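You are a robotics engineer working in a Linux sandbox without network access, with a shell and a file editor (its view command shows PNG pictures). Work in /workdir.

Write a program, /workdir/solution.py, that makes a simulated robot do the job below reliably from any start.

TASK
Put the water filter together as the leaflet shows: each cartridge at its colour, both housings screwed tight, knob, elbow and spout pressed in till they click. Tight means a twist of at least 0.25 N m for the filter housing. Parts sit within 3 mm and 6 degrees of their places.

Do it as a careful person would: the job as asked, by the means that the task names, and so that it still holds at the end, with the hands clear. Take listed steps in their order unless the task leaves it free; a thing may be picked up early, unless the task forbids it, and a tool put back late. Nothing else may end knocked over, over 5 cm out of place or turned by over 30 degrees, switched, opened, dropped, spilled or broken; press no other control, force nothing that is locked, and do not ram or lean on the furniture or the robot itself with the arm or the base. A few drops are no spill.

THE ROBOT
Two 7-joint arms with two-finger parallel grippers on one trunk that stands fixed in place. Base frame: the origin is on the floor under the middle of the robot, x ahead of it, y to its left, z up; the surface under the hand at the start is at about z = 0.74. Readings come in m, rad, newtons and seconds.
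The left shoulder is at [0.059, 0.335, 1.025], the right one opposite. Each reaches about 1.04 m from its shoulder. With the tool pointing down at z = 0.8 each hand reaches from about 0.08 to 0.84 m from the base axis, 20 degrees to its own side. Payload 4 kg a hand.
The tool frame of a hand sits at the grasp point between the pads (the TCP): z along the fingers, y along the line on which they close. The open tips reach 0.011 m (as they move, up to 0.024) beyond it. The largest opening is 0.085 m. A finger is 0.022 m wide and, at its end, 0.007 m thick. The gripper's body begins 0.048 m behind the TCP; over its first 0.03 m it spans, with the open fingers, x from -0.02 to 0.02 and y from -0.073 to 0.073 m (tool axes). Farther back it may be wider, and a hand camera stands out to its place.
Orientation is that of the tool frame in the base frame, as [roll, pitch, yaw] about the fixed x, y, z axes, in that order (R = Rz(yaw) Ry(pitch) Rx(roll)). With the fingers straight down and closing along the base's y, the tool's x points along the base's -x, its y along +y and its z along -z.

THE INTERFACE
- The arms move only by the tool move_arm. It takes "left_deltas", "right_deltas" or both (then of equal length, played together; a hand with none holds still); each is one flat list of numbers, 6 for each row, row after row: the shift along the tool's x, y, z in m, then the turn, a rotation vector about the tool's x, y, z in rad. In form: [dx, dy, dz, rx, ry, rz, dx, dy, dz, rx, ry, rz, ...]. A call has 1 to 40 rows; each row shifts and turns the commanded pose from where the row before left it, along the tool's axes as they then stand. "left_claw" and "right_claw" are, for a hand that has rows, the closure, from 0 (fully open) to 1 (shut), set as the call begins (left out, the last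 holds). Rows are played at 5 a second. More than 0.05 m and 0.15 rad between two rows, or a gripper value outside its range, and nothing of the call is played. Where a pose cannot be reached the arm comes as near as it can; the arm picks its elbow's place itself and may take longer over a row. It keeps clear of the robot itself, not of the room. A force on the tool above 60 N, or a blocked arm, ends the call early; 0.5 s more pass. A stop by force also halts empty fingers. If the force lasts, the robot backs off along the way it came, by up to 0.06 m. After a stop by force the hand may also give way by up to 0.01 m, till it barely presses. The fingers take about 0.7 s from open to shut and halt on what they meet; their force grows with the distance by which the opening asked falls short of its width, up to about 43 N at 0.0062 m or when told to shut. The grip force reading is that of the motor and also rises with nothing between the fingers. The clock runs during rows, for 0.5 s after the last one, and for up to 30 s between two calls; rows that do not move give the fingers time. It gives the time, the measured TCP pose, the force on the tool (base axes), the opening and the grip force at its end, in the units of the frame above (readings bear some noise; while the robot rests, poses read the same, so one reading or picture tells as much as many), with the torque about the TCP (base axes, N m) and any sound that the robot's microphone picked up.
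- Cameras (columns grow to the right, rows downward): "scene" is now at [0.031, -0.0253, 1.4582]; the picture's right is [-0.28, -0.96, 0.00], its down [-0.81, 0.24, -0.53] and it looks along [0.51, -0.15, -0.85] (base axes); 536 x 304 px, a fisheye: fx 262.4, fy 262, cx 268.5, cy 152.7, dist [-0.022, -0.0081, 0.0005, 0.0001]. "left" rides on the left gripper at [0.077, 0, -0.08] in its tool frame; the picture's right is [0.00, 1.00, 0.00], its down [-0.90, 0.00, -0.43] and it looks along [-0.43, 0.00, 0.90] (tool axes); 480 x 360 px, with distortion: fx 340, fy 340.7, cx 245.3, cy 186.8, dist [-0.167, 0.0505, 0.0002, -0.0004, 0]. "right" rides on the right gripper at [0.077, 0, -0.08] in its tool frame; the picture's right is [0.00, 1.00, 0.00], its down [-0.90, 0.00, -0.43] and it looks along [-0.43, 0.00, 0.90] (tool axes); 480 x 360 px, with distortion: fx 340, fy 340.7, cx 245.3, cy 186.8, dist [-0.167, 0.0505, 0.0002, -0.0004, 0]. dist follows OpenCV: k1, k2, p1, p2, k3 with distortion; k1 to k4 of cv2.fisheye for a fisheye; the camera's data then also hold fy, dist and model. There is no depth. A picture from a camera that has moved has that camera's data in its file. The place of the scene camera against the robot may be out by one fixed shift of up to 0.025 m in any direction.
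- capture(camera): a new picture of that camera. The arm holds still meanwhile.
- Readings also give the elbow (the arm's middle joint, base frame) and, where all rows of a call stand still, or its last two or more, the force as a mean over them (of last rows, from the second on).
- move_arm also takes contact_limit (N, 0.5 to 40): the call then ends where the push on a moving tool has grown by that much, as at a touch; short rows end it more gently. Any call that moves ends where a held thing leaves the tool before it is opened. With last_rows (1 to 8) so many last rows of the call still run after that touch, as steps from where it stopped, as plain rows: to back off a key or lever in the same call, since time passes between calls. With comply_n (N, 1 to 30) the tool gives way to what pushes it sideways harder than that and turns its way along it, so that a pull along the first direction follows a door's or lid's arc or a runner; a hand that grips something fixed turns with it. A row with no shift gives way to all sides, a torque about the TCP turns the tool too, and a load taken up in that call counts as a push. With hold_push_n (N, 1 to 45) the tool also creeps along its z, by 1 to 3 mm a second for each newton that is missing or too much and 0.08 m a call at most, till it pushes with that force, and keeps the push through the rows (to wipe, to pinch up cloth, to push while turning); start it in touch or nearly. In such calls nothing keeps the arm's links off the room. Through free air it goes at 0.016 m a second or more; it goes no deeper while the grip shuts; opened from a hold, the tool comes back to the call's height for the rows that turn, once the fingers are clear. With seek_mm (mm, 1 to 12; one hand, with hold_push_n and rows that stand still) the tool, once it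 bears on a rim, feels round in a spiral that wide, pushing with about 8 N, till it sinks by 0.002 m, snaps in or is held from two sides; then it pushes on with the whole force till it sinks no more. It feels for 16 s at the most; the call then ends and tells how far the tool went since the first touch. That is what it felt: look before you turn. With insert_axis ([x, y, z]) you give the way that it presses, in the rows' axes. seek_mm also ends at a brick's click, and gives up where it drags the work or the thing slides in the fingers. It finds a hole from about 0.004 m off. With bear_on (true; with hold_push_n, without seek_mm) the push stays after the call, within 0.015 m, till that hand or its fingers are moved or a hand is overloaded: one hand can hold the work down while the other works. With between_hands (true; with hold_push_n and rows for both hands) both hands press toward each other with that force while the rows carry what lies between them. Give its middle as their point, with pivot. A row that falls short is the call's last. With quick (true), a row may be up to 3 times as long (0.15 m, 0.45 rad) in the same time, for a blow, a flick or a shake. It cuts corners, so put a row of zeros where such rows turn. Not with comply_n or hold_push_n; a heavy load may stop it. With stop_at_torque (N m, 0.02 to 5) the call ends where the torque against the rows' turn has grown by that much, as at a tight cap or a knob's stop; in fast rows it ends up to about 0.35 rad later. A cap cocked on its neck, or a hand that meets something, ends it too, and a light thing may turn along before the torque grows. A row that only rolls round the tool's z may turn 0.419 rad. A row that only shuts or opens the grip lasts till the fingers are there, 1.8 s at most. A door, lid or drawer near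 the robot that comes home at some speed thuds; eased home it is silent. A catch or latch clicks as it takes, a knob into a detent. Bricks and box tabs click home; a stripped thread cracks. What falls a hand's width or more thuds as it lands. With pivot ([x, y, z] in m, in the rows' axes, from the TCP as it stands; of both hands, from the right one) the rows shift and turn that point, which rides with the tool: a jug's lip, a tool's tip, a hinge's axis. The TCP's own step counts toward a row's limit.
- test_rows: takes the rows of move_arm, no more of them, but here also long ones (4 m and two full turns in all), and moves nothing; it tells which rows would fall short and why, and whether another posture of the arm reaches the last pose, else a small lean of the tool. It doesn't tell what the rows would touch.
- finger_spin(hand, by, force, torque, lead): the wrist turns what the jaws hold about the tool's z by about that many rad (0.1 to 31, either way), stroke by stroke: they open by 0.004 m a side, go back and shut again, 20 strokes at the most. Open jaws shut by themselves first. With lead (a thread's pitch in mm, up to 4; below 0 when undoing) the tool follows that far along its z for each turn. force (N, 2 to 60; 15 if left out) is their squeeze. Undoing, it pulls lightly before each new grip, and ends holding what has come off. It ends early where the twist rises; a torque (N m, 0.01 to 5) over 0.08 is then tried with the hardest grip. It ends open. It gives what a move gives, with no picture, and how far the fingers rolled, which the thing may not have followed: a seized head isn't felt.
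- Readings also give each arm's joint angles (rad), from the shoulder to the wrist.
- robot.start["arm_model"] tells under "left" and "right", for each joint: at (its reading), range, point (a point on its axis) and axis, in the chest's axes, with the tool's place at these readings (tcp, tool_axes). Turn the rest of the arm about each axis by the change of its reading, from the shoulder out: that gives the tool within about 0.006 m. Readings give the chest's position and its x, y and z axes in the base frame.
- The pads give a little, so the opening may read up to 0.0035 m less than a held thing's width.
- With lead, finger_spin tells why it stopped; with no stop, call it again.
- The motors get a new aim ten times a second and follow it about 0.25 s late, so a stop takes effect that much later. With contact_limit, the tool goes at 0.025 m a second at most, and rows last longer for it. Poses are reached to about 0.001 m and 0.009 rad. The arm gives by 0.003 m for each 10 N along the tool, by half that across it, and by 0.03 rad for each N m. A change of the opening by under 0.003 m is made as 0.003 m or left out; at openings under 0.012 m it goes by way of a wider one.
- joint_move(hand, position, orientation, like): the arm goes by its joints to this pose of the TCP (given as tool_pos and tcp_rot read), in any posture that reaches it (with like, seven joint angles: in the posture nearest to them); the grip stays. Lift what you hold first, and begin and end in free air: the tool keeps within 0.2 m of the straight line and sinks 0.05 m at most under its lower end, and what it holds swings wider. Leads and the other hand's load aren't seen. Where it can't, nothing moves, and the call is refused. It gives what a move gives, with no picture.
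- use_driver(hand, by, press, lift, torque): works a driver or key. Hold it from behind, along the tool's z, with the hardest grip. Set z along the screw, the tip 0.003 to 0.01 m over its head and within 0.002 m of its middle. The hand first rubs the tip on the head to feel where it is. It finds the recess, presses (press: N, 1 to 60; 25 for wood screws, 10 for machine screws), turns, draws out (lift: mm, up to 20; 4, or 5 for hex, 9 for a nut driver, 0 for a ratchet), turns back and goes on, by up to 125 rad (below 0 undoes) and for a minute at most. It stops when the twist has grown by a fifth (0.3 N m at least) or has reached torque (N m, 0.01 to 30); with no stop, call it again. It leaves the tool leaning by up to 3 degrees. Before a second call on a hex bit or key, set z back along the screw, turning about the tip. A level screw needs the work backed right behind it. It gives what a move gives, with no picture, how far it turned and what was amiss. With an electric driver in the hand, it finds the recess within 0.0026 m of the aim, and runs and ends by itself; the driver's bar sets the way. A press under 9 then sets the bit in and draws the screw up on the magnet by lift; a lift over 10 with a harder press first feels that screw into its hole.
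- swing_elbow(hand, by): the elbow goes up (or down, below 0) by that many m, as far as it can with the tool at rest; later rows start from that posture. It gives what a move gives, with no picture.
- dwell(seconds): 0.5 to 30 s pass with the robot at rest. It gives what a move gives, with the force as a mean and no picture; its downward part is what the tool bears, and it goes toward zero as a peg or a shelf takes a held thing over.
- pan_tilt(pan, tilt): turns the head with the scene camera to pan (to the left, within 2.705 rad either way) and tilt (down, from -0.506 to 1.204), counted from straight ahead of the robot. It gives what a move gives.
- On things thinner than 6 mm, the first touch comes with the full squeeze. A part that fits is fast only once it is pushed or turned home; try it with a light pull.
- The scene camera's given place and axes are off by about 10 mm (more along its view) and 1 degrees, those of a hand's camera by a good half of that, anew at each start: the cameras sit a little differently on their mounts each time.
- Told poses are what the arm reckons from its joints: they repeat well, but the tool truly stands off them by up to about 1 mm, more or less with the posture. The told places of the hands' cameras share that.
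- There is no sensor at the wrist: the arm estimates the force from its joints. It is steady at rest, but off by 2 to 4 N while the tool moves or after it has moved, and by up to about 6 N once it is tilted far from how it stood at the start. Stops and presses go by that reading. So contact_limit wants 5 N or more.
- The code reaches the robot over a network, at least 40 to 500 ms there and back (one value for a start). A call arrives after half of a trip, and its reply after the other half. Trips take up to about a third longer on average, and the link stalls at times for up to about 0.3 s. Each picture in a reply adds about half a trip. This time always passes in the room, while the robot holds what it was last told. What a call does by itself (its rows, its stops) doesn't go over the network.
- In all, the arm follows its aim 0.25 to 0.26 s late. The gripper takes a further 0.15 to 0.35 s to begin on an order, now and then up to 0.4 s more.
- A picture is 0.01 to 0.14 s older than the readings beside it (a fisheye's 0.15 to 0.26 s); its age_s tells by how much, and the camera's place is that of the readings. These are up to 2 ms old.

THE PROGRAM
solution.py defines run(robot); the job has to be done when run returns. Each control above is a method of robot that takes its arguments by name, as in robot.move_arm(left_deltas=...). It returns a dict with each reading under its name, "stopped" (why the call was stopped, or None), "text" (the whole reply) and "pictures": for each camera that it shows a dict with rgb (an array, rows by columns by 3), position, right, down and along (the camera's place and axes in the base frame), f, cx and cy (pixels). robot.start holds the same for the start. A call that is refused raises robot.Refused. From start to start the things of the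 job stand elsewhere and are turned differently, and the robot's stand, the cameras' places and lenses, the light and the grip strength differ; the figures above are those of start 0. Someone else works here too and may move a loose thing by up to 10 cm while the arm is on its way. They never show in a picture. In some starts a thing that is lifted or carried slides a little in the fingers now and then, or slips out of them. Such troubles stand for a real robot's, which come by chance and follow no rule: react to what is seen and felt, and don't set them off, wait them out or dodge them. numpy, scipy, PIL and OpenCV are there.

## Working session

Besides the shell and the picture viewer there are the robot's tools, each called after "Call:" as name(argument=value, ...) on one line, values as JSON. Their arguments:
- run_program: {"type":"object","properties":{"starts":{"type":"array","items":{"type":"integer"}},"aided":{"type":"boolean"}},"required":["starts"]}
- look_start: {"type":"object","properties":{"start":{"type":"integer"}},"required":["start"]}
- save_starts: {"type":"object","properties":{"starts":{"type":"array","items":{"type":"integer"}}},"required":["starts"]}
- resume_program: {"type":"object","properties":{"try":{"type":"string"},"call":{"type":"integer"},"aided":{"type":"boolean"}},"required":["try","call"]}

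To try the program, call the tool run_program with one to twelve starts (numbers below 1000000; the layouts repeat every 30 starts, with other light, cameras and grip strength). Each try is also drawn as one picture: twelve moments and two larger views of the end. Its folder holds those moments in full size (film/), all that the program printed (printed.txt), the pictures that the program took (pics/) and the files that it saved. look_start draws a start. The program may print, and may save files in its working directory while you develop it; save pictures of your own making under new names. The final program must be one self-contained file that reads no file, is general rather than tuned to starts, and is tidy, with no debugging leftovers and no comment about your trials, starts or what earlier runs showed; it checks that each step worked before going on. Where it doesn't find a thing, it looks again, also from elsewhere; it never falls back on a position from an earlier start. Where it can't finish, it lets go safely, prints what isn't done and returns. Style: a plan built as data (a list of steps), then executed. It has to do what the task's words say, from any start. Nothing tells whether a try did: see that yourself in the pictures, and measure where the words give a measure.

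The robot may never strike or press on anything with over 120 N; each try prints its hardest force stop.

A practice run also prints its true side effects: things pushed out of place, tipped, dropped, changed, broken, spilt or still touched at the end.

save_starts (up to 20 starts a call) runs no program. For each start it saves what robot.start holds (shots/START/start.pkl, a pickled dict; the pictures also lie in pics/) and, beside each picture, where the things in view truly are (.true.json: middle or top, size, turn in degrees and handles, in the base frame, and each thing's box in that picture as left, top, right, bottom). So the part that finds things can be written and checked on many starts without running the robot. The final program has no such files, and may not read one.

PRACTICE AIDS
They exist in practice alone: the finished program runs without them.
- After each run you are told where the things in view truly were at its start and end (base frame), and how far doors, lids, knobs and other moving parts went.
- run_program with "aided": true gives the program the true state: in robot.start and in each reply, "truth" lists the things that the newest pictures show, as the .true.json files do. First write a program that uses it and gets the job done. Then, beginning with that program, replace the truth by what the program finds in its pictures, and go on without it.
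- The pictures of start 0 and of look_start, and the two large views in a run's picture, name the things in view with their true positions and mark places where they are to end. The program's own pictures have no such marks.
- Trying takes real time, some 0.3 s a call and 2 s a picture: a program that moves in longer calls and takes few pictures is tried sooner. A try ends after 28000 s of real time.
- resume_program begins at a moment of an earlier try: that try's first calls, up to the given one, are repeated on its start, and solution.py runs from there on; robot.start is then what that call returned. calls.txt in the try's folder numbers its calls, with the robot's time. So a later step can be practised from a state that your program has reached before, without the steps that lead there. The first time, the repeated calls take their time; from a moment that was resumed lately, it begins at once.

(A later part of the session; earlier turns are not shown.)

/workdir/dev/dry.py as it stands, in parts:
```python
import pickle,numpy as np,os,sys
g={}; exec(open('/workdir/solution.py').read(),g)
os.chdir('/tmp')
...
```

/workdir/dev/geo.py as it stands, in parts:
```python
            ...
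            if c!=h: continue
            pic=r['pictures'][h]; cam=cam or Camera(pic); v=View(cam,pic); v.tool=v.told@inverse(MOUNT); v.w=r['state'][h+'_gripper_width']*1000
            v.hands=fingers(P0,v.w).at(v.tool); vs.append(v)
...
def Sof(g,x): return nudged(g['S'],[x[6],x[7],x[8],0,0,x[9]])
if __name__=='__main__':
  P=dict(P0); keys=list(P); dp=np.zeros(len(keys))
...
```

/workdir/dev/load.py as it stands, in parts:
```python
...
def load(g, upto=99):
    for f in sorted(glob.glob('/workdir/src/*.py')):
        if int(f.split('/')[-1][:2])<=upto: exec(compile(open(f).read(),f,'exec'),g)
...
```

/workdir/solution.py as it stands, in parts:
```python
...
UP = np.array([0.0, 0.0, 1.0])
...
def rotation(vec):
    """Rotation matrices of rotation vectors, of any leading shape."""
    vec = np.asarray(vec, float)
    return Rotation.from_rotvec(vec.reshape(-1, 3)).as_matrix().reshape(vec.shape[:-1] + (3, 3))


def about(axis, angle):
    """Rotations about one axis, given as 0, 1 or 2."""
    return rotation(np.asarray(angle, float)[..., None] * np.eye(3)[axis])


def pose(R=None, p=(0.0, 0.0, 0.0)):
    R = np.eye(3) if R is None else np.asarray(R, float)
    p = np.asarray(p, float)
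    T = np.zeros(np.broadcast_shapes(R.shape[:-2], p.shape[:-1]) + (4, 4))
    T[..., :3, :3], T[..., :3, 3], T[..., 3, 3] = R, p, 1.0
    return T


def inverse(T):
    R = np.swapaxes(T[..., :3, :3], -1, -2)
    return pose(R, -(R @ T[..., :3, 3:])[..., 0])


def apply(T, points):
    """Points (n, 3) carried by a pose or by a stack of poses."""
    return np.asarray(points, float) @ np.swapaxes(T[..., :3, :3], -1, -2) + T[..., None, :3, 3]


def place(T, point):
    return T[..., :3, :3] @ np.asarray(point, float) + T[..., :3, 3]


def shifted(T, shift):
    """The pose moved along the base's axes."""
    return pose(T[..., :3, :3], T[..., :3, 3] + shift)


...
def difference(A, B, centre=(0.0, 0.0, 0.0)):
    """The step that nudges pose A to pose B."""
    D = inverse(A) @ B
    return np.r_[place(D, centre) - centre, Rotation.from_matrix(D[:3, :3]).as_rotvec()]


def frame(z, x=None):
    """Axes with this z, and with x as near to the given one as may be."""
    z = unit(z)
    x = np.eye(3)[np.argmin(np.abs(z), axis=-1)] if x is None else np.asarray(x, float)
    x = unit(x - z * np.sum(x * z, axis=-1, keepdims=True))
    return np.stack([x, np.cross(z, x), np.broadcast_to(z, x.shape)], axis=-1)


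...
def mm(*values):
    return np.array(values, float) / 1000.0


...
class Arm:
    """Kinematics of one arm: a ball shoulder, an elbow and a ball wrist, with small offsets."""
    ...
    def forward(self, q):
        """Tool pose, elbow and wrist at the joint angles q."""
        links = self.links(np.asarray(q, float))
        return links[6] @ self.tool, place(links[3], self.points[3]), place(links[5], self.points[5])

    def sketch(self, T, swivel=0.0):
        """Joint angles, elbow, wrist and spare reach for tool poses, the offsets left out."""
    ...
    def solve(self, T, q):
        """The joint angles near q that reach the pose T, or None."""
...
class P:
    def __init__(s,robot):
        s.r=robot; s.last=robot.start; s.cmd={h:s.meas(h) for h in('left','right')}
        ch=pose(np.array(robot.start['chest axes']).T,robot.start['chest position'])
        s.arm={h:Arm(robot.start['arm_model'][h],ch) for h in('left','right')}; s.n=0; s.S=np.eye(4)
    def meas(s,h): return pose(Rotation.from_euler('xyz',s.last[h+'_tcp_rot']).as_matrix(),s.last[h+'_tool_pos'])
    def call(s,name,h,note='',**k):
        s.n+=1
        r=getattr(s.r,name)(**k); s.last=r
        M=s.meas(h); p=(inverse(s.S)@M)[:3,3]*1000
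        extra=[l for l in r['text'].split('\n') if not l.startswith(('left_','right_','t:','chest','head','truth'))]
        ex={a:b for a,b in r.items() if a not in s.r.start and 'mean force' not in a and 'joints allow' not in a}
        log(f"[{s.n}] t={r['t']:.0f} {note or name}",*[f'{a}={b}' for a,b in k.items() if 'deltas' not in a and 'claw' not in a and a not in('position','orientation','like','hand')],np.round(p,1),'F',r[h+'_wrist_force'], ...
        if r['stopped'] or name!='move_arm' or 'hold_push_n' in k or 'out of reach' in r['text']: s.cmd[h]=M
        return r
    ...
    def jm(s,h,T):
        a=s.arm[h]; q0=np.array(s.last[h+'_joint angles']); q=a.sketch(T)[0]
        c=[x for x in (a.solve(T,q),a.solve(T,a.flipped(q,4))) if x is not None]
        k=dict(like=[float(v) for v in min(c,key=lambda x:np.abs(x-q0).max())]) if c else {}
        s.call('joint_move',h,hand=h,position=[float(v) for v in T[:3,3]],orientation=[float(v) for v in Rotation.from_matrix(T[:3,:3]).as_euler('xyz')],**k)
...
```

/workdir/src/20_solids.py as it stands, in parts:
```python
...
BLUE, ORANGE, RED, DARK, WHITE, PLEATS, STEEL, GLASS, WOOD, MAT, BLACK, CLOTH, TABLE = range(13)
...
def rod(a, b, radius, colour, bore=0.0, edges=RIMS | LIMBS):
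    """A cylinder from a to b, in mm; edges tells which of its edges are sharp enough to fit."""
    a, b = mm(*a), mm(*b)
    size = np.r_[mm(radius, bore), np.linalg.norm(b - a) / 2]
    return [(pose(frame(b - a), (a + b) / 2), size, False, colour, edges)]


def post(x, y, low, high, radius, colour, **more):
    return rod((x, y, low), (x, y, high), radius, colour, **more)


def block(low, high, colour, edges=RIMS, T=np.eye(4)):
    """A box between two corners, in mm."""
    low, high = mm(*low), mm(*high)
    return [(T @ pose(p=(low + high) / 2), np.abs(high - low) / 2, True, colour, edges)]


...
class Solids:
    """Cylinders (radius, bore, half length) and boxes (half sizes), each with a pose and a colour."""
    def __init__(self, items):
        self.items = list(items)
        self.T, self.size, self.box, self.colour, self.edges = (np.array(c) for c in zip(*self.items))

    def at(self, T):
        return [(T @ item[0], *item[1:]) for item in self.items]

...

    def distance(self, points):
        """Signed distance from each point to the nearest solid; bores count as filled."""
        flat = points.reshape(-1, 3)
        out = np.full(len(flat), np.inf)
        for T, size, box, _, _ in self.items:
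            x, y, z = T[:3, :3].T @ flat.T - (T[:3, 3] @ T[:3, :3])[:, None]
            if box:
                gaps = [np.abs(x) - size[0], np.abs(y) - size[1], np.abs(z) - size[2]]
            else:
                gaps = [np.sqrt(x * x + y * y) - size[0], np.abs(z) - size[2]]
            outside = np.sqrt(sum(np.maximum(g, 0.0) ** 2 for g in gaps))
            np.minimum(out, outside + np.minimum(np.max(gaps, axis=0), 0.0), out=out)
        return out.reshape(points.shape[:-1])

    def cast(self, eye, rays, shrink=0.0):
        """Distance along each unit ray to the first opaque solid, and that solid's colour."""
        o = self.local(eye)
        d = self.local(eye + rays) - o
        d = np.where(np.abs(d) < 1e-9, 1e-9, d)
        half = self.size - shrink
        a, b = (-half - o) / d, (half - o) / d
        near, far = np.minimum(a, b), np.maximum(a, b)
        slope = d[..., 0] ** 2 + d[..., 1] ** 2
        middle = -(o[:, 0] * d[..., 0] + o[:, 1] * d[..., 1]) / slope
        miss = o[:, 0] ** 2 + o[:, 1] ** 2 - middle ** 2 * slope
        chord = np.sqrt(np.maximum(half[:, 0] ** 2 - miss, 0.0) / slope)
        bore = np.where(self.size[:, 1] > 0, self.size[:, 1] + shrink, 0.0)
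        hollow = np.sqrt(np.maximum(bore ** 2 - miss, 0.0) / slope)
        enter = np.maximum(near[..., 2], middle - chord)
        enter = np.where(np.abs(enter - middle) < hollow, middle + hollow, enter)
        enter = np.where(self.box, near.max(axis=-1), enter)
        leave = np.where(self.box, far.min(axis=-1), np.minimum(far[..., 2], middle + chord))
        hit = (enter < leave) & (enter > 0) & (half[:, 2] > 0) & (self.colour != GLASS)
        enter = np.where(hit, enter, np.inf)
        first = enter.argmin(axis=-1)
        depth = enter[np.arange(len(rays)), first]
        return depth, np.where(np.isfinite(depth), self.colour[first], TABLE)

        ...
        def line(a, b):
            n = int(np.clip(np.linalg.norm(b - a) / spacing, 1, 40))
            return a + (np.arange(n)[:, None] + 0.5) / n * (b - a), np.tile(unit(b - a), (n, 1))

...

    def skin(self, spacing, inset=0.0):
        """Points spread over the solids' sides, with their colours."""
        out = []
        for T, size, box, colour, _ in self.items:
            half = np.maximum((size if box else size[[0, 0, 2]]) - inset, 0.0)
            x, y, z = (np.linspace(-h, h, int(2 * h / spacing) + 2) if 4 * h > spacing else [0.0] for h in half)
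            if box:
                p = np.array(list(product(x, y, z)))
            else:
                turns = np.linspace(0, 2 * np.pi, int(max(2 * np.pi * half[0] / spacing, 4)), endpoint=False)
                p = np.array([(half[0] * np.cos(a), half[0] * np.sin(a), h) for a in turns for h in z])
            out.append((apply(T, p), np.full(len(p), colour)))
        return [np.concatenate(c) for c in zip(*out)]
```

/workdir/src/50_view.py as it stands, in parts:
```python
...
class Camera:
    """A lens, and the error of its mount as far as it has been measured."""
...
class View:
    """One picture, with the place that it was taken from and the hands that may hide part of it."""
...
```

View /workdir/v/a.png

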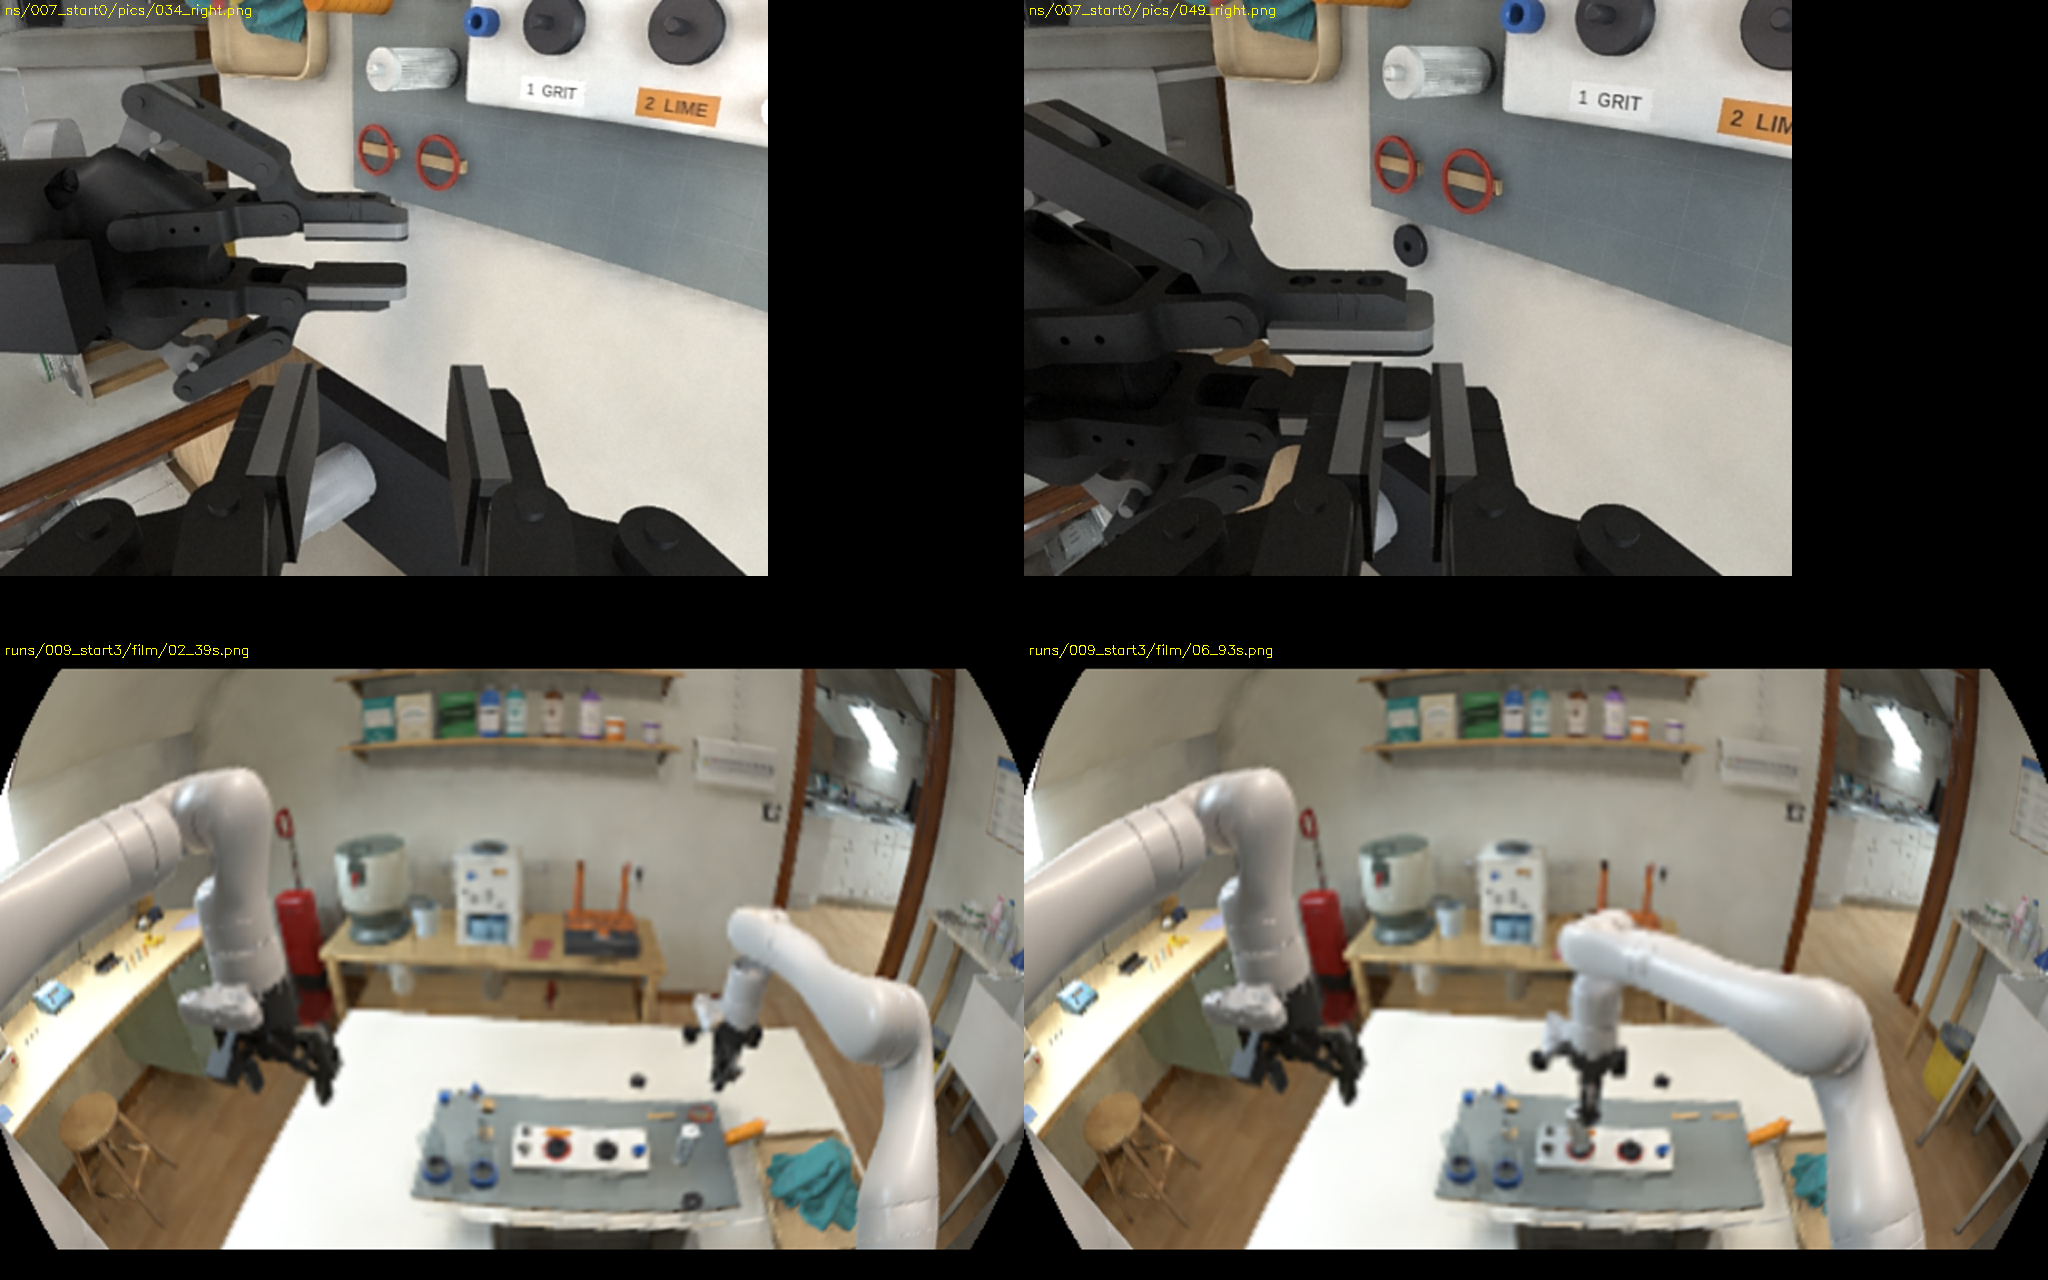

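```bash
cd /workdir; python3 - <<'EOF'
s=open('src/20_solids.py').read()
a=s.index('    def distance(self, points):'); b=s.index('    def cast(')
s=s[:a]+'''    def distance(self, points, within=0.1):
        """Signed distance from each point to the nearest solid, as far as it is within the given range."""
        flat = points.reshape(-1, 3).T.astype(np.float32)
        out = np.full(flat.shape[1], within, np.float32)
        for T, size, box, extent in zip(self.T.astype(np.float32), self.size, self.box, self.extent + within):
            offset = flat - T[:3, 3:]
            near = np.flatnonzero(np.all(np.abs(offset) < extent[:, None], axis=0))
            if not len(near):
                continue
            x, y, z = T[:3, :3].T @ offset[:, near]
            if box:
                gaps = [np.abs(x) - size[0], np.abs(y) - size[1], np.abs(z) - size[2]]
            else:
                radius = np.hypot(x, y)
                gaps = [np.maximum(radius - size[0], (size[1] or -1.0) - radius), np.abs(z) - size[2]]
            outside = np.sqrt(sum(np.maximum(g, 0.0) ** 2 for g in gaps))
            out[near] = np.minimum(out[near], outside + np.minimum(np.max(gaps, axis=0), 0.0))
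        return out.reshape(points.shape[:-1])

'''+s[b:]
s=s.replace('''        self.T, self.size, self.box, self.colour, self.edges = (np.array(c) for c in zip(*self.items))
''','''        self.T, self.size, self.box, self.colour, self.edges = (np.array(c) for c in zip(*self.items))
        self.half = np.where(self.box[:, None], self.size, self.size[:, [0, 0, 2]])
        self.extent = np.einsum("kij,kj->ki", np.abs(self.T[:, :3, :3]), self.half)
''')
a=s.index('    def skin(')
s=s[:a]+'''    def balls(self, spacing=0.007):
        """Balls that fill the solids from inside, as rows of x, y, z, radius and colour."""
        out = []
        for (T, size, box, colour, _), half in zip(self.items, self.half):
            radius = half.min() if box or not size[1] else min(size[2], (size[0] - size[1]) / 2)
            gap, half = max(spacing, radius), half - radius
            x, y, z = (np.linspace(-h, h, int(np.ceil(2 * h / gap - 0.2)) + 1) for h in half)
            turns = np.linspace(0, 2 * np.pi, int(2 * np.pi * half[0] / gap) + 1, endpoint=False)
            across = product(x, y) if box else zip(half[0] * np.cos(turns), half[0] * np.sin(turns))
            out += [np.r_[place(T, (*p, h)), radius, colour] for p in across for h in z]
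        return np.array(out)


def carried(T, balls):
    return np.c_[apply(T, balls[:, :3]), balls[:, 3:]]

'''
open('src/20_solids.py','w').write(s)
EOF
cat > src/30_things.py <<'EOF'

# ---------------------------------------------------------------- the gripper

FULL_OPENING = 0.0852


def fingertip(width):
    """How far the tips reach beyond the TCP at this opening."""
    return np.sqrt(0.0575 ** 2 - (width / 2 - 0.0057) ** 2) - 0.0328


def pads(width):
    inner, tip, out = 500 * width, 1000 * fingertip(width), []
    for side in (-1, 1):
        a, b = side * inner, side * (inner + 6.5)
        out += block((-11, a, tip - 37.4), (11, b, tip - 5.7), BLACK)
        out += block((-5.3, a, tip - 11.4), (5.3, b, tip), BLACK)
        out += [item for x in (-5.3, 5.3) for item in rod((x, a, tip - 5.7), (x, b, tip - 5.7), 5.7, BLACK)]
    return out


def hand_body(width):
    """All of the hand behind its pads: the fingers' links, the palm, the cameras and the wrist."""
    inner, tip = 500 * width, 1000 * fingertip(width)
    swing = 0.8 * (1 - width / FULL_OPENING)
    knuckle = 30.6 + 31.7 * np.cos(swing - 0.12), -83.5 + 31.7 * np.sin(swing - 0.12)
    out = []
    for side in (-1, 1):
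        out += block((-7.5, side * (inner + 3), tip - 42), (7.5, side * (inner + 15), tip - 6), BLACK, 0)
        out += rod((0, side * (inner + 8), tip - 41), (0, side * (inner + 31), tip - 52), 9, BLACK, edges=0)
        out += rod((0, side * (inner + 24), tip - 44), (0, side * knuckle[0], knuckle[1] - 8), 9, BLACK, edges=0)
        for x in (-13, 13):
            out += rod((x, side * (inner + 7.5), tip - 38), (x, side * 13.2, -77.5), 7, BLACK, edges=0)
    out += block((-20, -42, -105), (20, 42, -62), BLACK, 0) + post(0, 0, -190, -78, 42, BLACK, edges=0)
    out += post(0, 0, -355, -125, 48, BLACK, edges=0) + block((30, -50, -185), (84, 50, -135), BLACK, 0)
    return out + block((-15, -24, -30), (15, 24, -1), BLACK, 0, pose(about(1, -0.445), mm(77, 0, -80)))


def hand_balls(width):
    tips = [(x, side * (500 * width + 3.3), 1000 * fingertip(width) - back, 3.3, 1000 * BLACK)
            for side, x, back in product((-1, 1), (-7.7, 0, 7.7), (3.3, 10, 17, 25, 33))]
    return np.r_[mm(*tips), Solids(hand_body(width)).balls()]

EOF
cat > src/60_motion.py <<'EOF'

# ---------------------------------------------------------------- motion

SWIVELS = (0.0, 0.45, 0.9)
TRUNK = post(0, 0, 0, 1200, 200, BLACK) + post(0, 0, 1200, 1580, 130, BLACK)


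class Mishap(Exception):
    """Something did not go as planned; the step has to be taken up anew."""


def tool_pose(reading, side):
    return pose(Rotation.from_euler("xyz", reading[side + "_tcp_rot"]).as_matrix(), reading[side + "_tool_pos"])


class Hand:
    """One arm with its gripper and camera."""

    def __init__(self, robot, side, readings):
        start = robot.start
        self.robot, self.side, self.readings = robot, side, readings
        self.arm = Arm(start["arm_model"][side], pose(np.transpose(start["chest axes"]), start["chest position"]))
        self.outward = np.sign(self.arm.shoulder[1])
        self.camera = Camera(start["pictures"][side])
        self.mount = inverse(self.T) @ View(self.camera, start["pictures"][side]).told
        self.part = self.grip = None

    @property
    def T(self):
        return tool_pose(self.readings, self.side)

    @property
    def q(self):
        return np.array(self.readings[self.side + "_joint angles"])

    @property
    def width(self):
        return float(np.clip(self.readings[self.side + "_gripper_width"], 0.0, FULL_OPENING))

    def solids(self):
        """The hand and its arm, as something that hides things and stands in the other arm's way."""
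        _, elbow, wrist = self.arm.forward(self.q)
        links = rod(1000 * self.arm.shoulder, 1000 * elbow, 55, BLACK) + rod(1000 * elbow, 1000 * wrist, 50, BLACK)
        return Solids(pads(self.width) + hand_body(self.width)).at(self.T) + links

    def balls(self, width=None):
        """Balls, in the tool's frame, that fill the hand and what it holds."""
        own = hand_balls(self.width if width is None else width)
        return own if self.part is None else np.r_[own, carried(self.grip, self.part.kind.balls)]

    # Planning.

    def gaps(self, T, elbow, wrist, balls, obstacles):
        """The room round each of the hand's balls and along the arm, for a stack of postures."""
        along = np.array([0.0, 0.2, 0.4, 0.6, 0.8, 1.0])[:, None]
        links = elbow[..., None, :] + along * (wrist - elbow)[..., None, :]
        small = balls[:, 3] < 0.015
        return np.concatenate([obstacles.distance(apply(T, balls[small, :3]), 0.04) - balls[small, 3],
                               obstacles.distance(apply(T, balls[~small, :3])) - balls[~small, 3] - 0.003,
                               obstacles.distance(links) - 0.06], axis=-1)

    def rate(self, paths, balls, obstacles, room=0.0007, most=400):
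        """A cost for each straight path of tool poses (n, k, 4, 4), and the joint angles to begin it with."""
        q, elbow, wrist, spare = (np.array(a) for a in zip(*(self.arm.sketch(paths, self.outward * swivel)
                                                             for swivel in SWIVELS)))
        margin = np.minimum(self.arm.margin(q), np.abs(q[..., 5]) - 0.1).min(axis=-1)
        spare, jump = spare.min(axis=-1), np.abs(np.diff(q, axis=-2, prepend=q[..., :1, :])).max(axis=(-1, -2))
        cost = (np.maximum(0.6 - margin, 0) + 15 * np.maximum(0.04 - spare, 0) + 0.1 * np.abs(jump)
                + 0.04 * np.abs(q[..., 0, :] - self.q).max(axis=-1) + 0.1 * np.abs(np.array(SWIVELS) - 0.4)[:, None])
        cost[(margin < 0.15) | (spare < 0.008) | (jump > 1.2)] = np.inf
        pick = cost.argmin(axis=0), np.arange(len(paths))
        cost, q, elbow, wrist = cost[pick], q[pick][:, 0], elbow[pick], wrist[pick]
        usable = np.flatnonzero(np.isfinite(cost))
        for chunk in np.array_split(usable, len(usable) // most + 1):
            gaps = self.gaps(paths[chunk], elbow[chunk], wrist[chunk], balls, obstacles).min(axis=1)
            crowding = np.sum(np.maximum(1 - (gaps - room) / 0.007, 0) ** 2, axis=1)
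            cost[chunk] += np.where(gaps.min(axis=1, initial=1.0) > room, 0.25 * np.sqrt(crowding), np.inf)
        return cost, q

    def route(self, goal, obstacles, chance):
        """Joint angles to pass on a free way to the goal, found by growing a tree from either end."""
        balls = self.balls()

        def room(q):
            return self.gaps(*self.arm.forward(q), balls, obstacles).min(axis=-1)

        def free(a, b):
            q = np.linspace(a, b, int(np.linalg.norm((b - a) * [6, 6, 5, 5, 3, 3, 1]) / 0.1) + 3)
            from_ends = np.linalg.norm(q[:, None] - ends, axis=2)
            return np.all(room(q) > np.minimum(0.018, (end_room - 0.002 + 0.04 * from_ends).min(axis=1)))

        ends = np.array([self.q, goal])
        end_room = room(ends)
        trees = [[[q]] for q in ends]
        way = list(ends) if free(*ends) else None
        for turn in range(400):
            if way:
                break
            own, other = trees[turn % 2], trees[1 - turn % 2]
            stem = own[chance.integers(len(own)) if chance.random() < 0.5 else 0]
            aim = stem[-1] + chance.random() * (ends[1 - turn % 2] - stem[-1]) * chance.random()
            aim += chance.normal(size=7) * chance.uniform(0.05, 0.4) * [0.5, 0.5, 0.5, 0.7, 1, 1, 1]
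            aim = np.clip(aim, self.arm.low + 0.15, self.arm.high - 0.15)
            if self.arm.sketch(self.arm.forward(aim)[0])[3] > 0.01 and free(stem[-1], aim):
                own.append(stem + [aim])
                nearest = min(other, key=lambda branch: np.linalg.norm(branch[-1] - aim))
                if free(aim, nearest[-1]):
                    way = (own[-1] + nearest[::-1])[::1 if turn % 2 == 0 else -1]
        if not way:
            raise Mishap(f"no free way for the {self.side} hand")
        for k in range(len(way) - 2, 0, -1):
            if free(way[k - 1], way[k + 1]):
                del way[k]
        return way[1:]

    # Moving.

    def call(self, control, **arguments):
        reply = getattr(self.robot, control)(**arguments)
        self.readings.update(reply)
        if self.part:
            self.part.T = self.T @ self.grip
            if self.width < self.held_width - 0.004:
                raise Mishap(f"the {self.part.kind.name} slipped out of the fingers")
        return reply

    def swing(self, q, splits=4):
        """Goes straight through the joints' space, in legs that keep the tool near a straight line."""
        tools = self.arm.forward(np.linspace(self.q, q, 11))[0]
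        track, T = tools[:, :3, 3], tools[-1]
        bow = np.linalg.norm(track - np.linspace(track[0], track[-1], 11), axis=1).max()
        if bow < 0.12 and track[:, 2].min() > min(track[0, 2], track[-1, 2]) - 0.03 or not splits:
            try:
                reply = self.call("joint_move", hand=self.side, position=T[:3, 3].tolist(), like=list(map(float, q)),
                                  orientation=Rotation.from_matrix(T[:3, :3]).as_euler("xyz").tolist())
            except self.robot.Refused:
                if splits:
                    reply = None
                else:
                    reply = self.play(tools[1:], 0.03)
            if reply and reply["stopped"]:
                raise Mishap(f"the {self.side} arm was stopped: {reply['stopped']}")
            if reply:
                return
        self.swing((self.q + q) / 2, splits - 1)
        self.swing(q, splits - 1)

    def play(self, poses, step, **options):
        """Moves the tool through these poses along straight lines, in rows no longer than step."""
        rows, A = [], self.T
        for B in poses:
            shift, turn = np.split(difference(A, B), 2)
            n = int(max(np.linalg.norm(shift) / step, np.linalg.norm(turn) / 0.14)) + 1
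            rows += [np.r_[shift @ rotation(turn * k / n) / n, turn / n] for k in range(n)]
            A = B
        for first in range(0, len(rows), 40):
            reply = self.call("move_arm", **{self.side + "_deltas": np.ravel(rows[first:first + 40]).tolist()}, **options)
            if reply["stopped"]:
                break
        return reply

    def slide(self, T, within=0.002, step=0.03):
        """Moves straight to a pose through free air, and makes up for what is missing."""
        for _ in range(3):
            reply = self.play([T], step)
            if reply["stopped"]:
                raise Mishap(f"the {self.side} arm was stopped: {reply['stopped']}")
            error = np.linalg.norm(difference(self.T, T) * [1, 1, 1, 0.05, 0.05, 0.05])
            if error < within:
                return
        if error > 0.005:
            raise Mishap(f"the {self.side} hand fell short of its aim")

    def feel(self, T, step=0.004, force=8.0):
        """Moves straight towards a pose till something is touched; returns how far short of it that was."""
        self.play([T], step, contact_limit=force)
        return np.linalg.norm(self.T[:3, 3] - T[:3, 3])

    def jaws(self, width):
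        closure = float(np.clip(1 - width / FULL_OPENING, 0, 1))
        return self.call("move_arm", **{self.side + "_deltas": [0.0] * 6, self.side + "_claw": closure})

EOF
cat > dev/ds.py <<'EOF'

import os, pickle, time
START=int(os.getcwd().split('start')[-1])
LOG=open('log.txt','w')
def log(*a): print(*a,file=LOG,flush=True)
class Spy:
    def __init__(s,r): s.r=r; s.start=r.start; s.Refused=r.Refused
    def __getattr__(s,n):
        def f(**k):
            try: r=getattr(s.r,n)(**k)
            except s.r.Refused as e: log(n,'REFUSED',e); raise
            if n!='capture': log(n,k.get('hand',''),r['t'],r['stopped'],r.get(k.get('hand','')+'_joint angles'),np.round(k.get('like',0),2))
            return r
        return f
def viewpoint(hand,target,eye,obstacles):
    span=np.linalg.norm(eye-target)
    shifts=np.array([(0,0,0),(-.05,0,0),(-.1,0,0),(0,.05,0),(0,-.05,0),(0,0,.04),(-.06,0,.04),(.05,0,0),(-.15,0,.04)])
    eyes=eye+shifts; rolls=about(2,np.arange(16)*np.pi/8)
    T=(pose(frame(target-eyes)[:,None]@rolls,eyes[:,None])@inverse(hand.mount)).reshape(-1,1,4,4)
    cost,q=hand.rate(T,hand.balls(),obstacles,0.01)
    cost+=np.repeat(np.linalg.norm(shifts,axis=1)*5,16)
    k=cost.argmin(); log('view',np.round(target,2),np.round(eye,2),cost[k],shifts[k//16])
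    return hand.arm.solve(T[k,0],q[k]) if np.isfinite(cost[k]) else None
def run(robot):
    robot=Spy(robot); rd=dict(robot.start); H=[Hand(robot,s,rd) for s in('left','right')]; chance=np.random.default_rng(0)
    slab=block((200,-900,0),(1300,900,1012),TABLE)+TRUNK
    shots=[]
    def shot(h,tag):
        r=robot.capture(camera=h.side); shots.append(dict(side=h.side,tag=tag,pic=r['pictures'][h.side],truth=r.get('truth'),readings={k:v for k,v in rd.items() if k not in('pictures','truth','text')}))
    def other(h): return H[1-H.index(h)]
    def go(h,q,obs):
        if q is None: log('NO POSE'); return False
        t=time.process_time(); way=h.route(q,obs,chance); log('route',len(way),round(time.process_time()-t,2))
        for x in way: h.swing(x)
        return True
    def look(h,target,eye,world,tag):
        obs=Solids(world+other(h).solids())
        if go(h,viewpoint(h,np.array(target),np.array(eye),obs),obs): shot(h,tag)
    for h in H:
        if h.T[2,3]<1.06: h.slide(shifted(h.T,(1.07-h.T[2,3])*UP))
        shot(h,'start')
    l=START%30
    by={1:-.06,2:-.11,3:-.06,4:-.06,5:-.06,6:.09,7:.04,9:-.01,10:-.06,11:-.01,12:.09,13:-.06,14:-.01,15:-.01,16:.09,17:-.01,18:-.01,19:-.01,20:-.11,21:-.01,22:.04,24:-.06,25:-.11,26:-.01,29:-.01}
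    S=pose(about(2,np.pi/2),[.639,by[l],.74]) if l in by else pose(about(2,-np.pi/2),[.661,.01,.74] if l in(0,28) else [.711,-.04,.74])
    for h in H:
        o=h.outward
        look(h,(.68,o*.05,.75),(.48,o*.18,1.17),slab,'wide')
        look(h,(.74,o*.28,.75),(.60,o*.18,1.15),slab,'wide')
        look(h,(.52,o*.30,.75),(.52,o*.44,1.17),slab,'wide')
    world=block((200,-900,0),(1300,900,905),TABLE)+TRUNK
    for k in range(6): world+=block((-255,135+k*15,0),(255,360,45*(k+1)),WHITE,T=S)
    for h in H:
        o=h.outward; sx=np.sign(S[1,0])*o; b=S[:3,3]
        look(h,place(S,mm(sx*230,-130,10)),place(S,mm(sx*230,-130,10))+[-.1,o*.08,.32],world,'side')
        look(h,place(S,mm(sx*230,80,10)),place(S,mm(sx*230,80,10))+[.04,-o*.1,.32],world,'side')
        look(h,b+[0,o*.03,.05],b+[0,-o*.08,.27],world,'close')
        look(h,b+[0,o*.03,.05],b+[-.08,o*.08,.27],world,'close')
        look(h,b+[0,o*.03,.05],b+[.03,o*.15,.26],world,'close')
        look(h,(.6,o*.3,.75),(.38,o*.5,1.2),world,'park')
    if START%30 in (0,3):
        L,R=H; obs=Solids(slab+R.solids())
        for yaw in (0,np.pi/2,np.pi):
            T=pose(frame(-UP,[np.cos(yaw),np.sin(yaw),0]),[.5,.2,1.06]); q=L.arm.sketch(T,0.45)[0]
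            go(L,L.arm.solve(T,q),Solids(slab+R.solids()))
            if yaw==0: L.jaws(.04); look(R,(.5,.2,1.19),(.5,-.1,1.22),slab,'hand')
            else: shot(R,'hand')
    pickle.dump(dict(start={k:v for k,v in robot.start.items()},shots=shots,S=S),open('shots.pkl','wb'))
EOF
cat > dev/mock.py <<'EOF'
"""Kinematic stand-in for the robot, to dry-run programs."""
import pickle, numpy as np, sys, os
from scipy.spatial.transform import Rotation
class Mock:
    class Refused(Exception): pass
    def __init__(s,g,start):
        s.g=g; s.start=pickle.load(open(f'/workdir/shots/{start%30}/start.pkl','rb')); st=s.start
        ch=g['pose'](np.transpose(st['chest axes']),st['chest position'])
        s.arm={h:g['Arm'](st['arm_model'][h],ch) for h in('left','right')}
        s.q={h:np.array(st[h+'_joint angles']) for h in s.arm}; s.w={h:.0852 for h in s.arm}; s.t=0; s.calls=0
        s.mount={h:g['inverse'](g['tool_pose'](st,h))@g['View'](None,st['pictures'][h]).told for h in s.arm}
    def reply(s,**k):
        s.calls+=1
        r=dict(t=round(s.t,1),stopped=None,text='',pictures={})
        for h in s.arm:
            T=s.arm[h].forward(s.q[h])[0]
            r.update({h+'_tool_pos':T[:3,3].tolist(),h+'_tcp_rot':Rotation.from_matrix(T[:3,:3]).as_euler('xyz').tolist(),h+'_joint angles':np.round(s.q[h],4).tolist(),h+'_gripper_width':s.w[h],h+'_wrist_force':[0,0,0],h+'_ft_torque':[0,0,0],h+'_gripper_force':0})
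        r.update(k); return r
    def joint_move(s,hand,position,orientation,like):
        s.t+=1+np.abs(np.array(like)-s.q[hand]).max()/.37; s.q[hand]=np.array(like); return s.reply()
    def move_arm(s,**k):
        for h in s.arm:
            if h+'_claw' in k: s.w[h]=s.close(h,.0852*(1-k[h+'_claw'])); s.t+=1.5
            if h+'_deltas' in k:
                T=s.arm[h].forward(s.q[h])[0]; rows=np.reshape(k[h+'_deltas'],(-1,6)); s.t+=.8+.2*len(rows)
                assert len(rows)<=40
                for r in rows:
                    assert np.linalg.norm(r[:3])<=.05 and np.linalg.norm(r[3:])<=.15
                    T=s.g['nudged'](T,r); q=s.arm[h].solve(T,s.q[h])
                    if q is None: print('MOCK: row out of reach',h); break
                    s.q[h]=q
        return s.reply()
    def close(s,h,w): return w
    def capture(s,camera):
        C=s.arm[camera].forward(s.q[camera])[0]@s.mount[camera]
        return dict(pictures={camera:dict(s.start['pictures'][camera],position=C[:3,3],right=C[:3,0],down=C[:3,1],along=C[:3,2])},stopped=None,text='')
if __name__=='__main__':
    for st in map(int,sys.argv[1:]):
        os.makedirs(f'/tmp/dry_start{st}',exist_ok=True); os.chdir(f'/tmp/dry_start{st}')
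        g={}; exec(compile(open('/workdir/solution.py').read(),'/workdir/solution.py','exec'),g)
        m=Mock(g,st); g['run'](m); print(st,'t',round(m.t),'calls',m.calls)
EOF
cat src/*.py dev/ds.py > solution.py; time python3 dev/mock.py 0 3 20 8; grep -v "^joint_move" /tmp/dry_start3/log.txt | head -70; grep -c joint_move /tmp/dry_start*/log.txt; grep "NO POSE" /tmp/dry_start*/log.txt
```

```text
0 t 114 calls 27
3 t 118 calls 28
20 t 87 calls 24
8 t 109 calls 25
move_arm  1.4 None None 0
view [0.68 0.05 0.75] [0.48 0.18 1.17] 0.024046124634138848 [0. 0. 0.]
route 1 0.01
view [0.74 0.28 0.75] [0.6  0.18 1.15] 0.03365339954298072 [0. 0. 0.]
route 1 0.01
view [0.52 0.3  0.75] [0.52 0.44 1.17] 0.03874630302422652 [0. 0. 0.]
route 2 0.03
view [ 0.68 -0.05  0.75] [ 0.48 -0.18  1.17] 0.07899199999999998 [0. 0. 0.]
route 1 0.01
view [ 0.74 -0.28  0.75] [ 0.6  -0.18  1.15] 0.15246580874767035 [0. 0. 0.]
route 2 0.03
view [ 0.52 -0.3   0.75] [ 0.52 -0.44  1.17] 0.031343133844351605 [0. 0. 0.]
route 2 0.03
view [0.77 0.17 0.75] [0.67 0.25 1.07] 0.028544620581847882 [0. 0. 0.]
route 1 0.01
view [0.56 0.17 0.75] [0.6  0.07 1.07] 0.050550568836750256 [0. 0. 0.]
route 1 0.01
view [ 0.64 -0.03  0.79] [ 0.64 -0.14  1.01] 0.2411845480656516 [0.   0.   0.04]
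route 1 0.01
view [ 0.64 -0.03  0.79] [0.56 0.02 1.01] 0.27253796902181726 [0.   0.   0.04]
route 1 0.01
view [ 0.64 -0.03  0.79] [0.67 0.09 1.  ] 0.3381911021835499 [0.   0.   0.04]
route 1 0.01
view [0.6  0.3  0.75] [0.38 0.5  1.2 ] 0.06746399999999998 [0. 0. 0.]
route 1 0.01
view [ 0.77 -0.29  0.75] [ 0.67 -0.37  1.07] 0.023165486556702898 [0. 0. 0.]
route 1 0.01
view [ 0.56 -0.29  0.75] [ 0.6  -0.19  1.07] 0.04324006985867918 [0. 0. 0.]
route 1 0.01
view [ 0.64 -0.09  0.79] [0.64 0.02 1.01] 0.2154918826689537 [0. 0. 0.]
route 1 0.01
view [ 0.64 -0.09  0.79] [ 0.56 -0.14  1.01] 0.2583953108108785 [0.   0.   0.04]
route 2 0.03
view [ 0.64 -0.09  0.79] [ 0.67 -0.21  1.  ] 0.3355886410688451 [0.   0.   0.04]
route 1 0.01
view [ 0.6  -0.3   0.75] [ 0.38 -0.5   1.2 ] 0.06889493427884669 [0. 0. 0.]
route 1 0.01
route 1 0.01
move_arm  95.2 None None 0
view [0.5  0.2  1.19] [ 0.5  -0.1   1.22] 0.04769113633107986 [0. 0. 0.]
route 1 0.01
route 1 0.01
route 1 0.01
/tmp/dry_start0/log.txt:24
/tmp/dry_start20/log.txt:23
/tmp/dry_start3/log.txt:26
/tmp/dry_start8/log.txt:24
real	0m3.077s
user	0m3.110s
sys	0m0.076s
```

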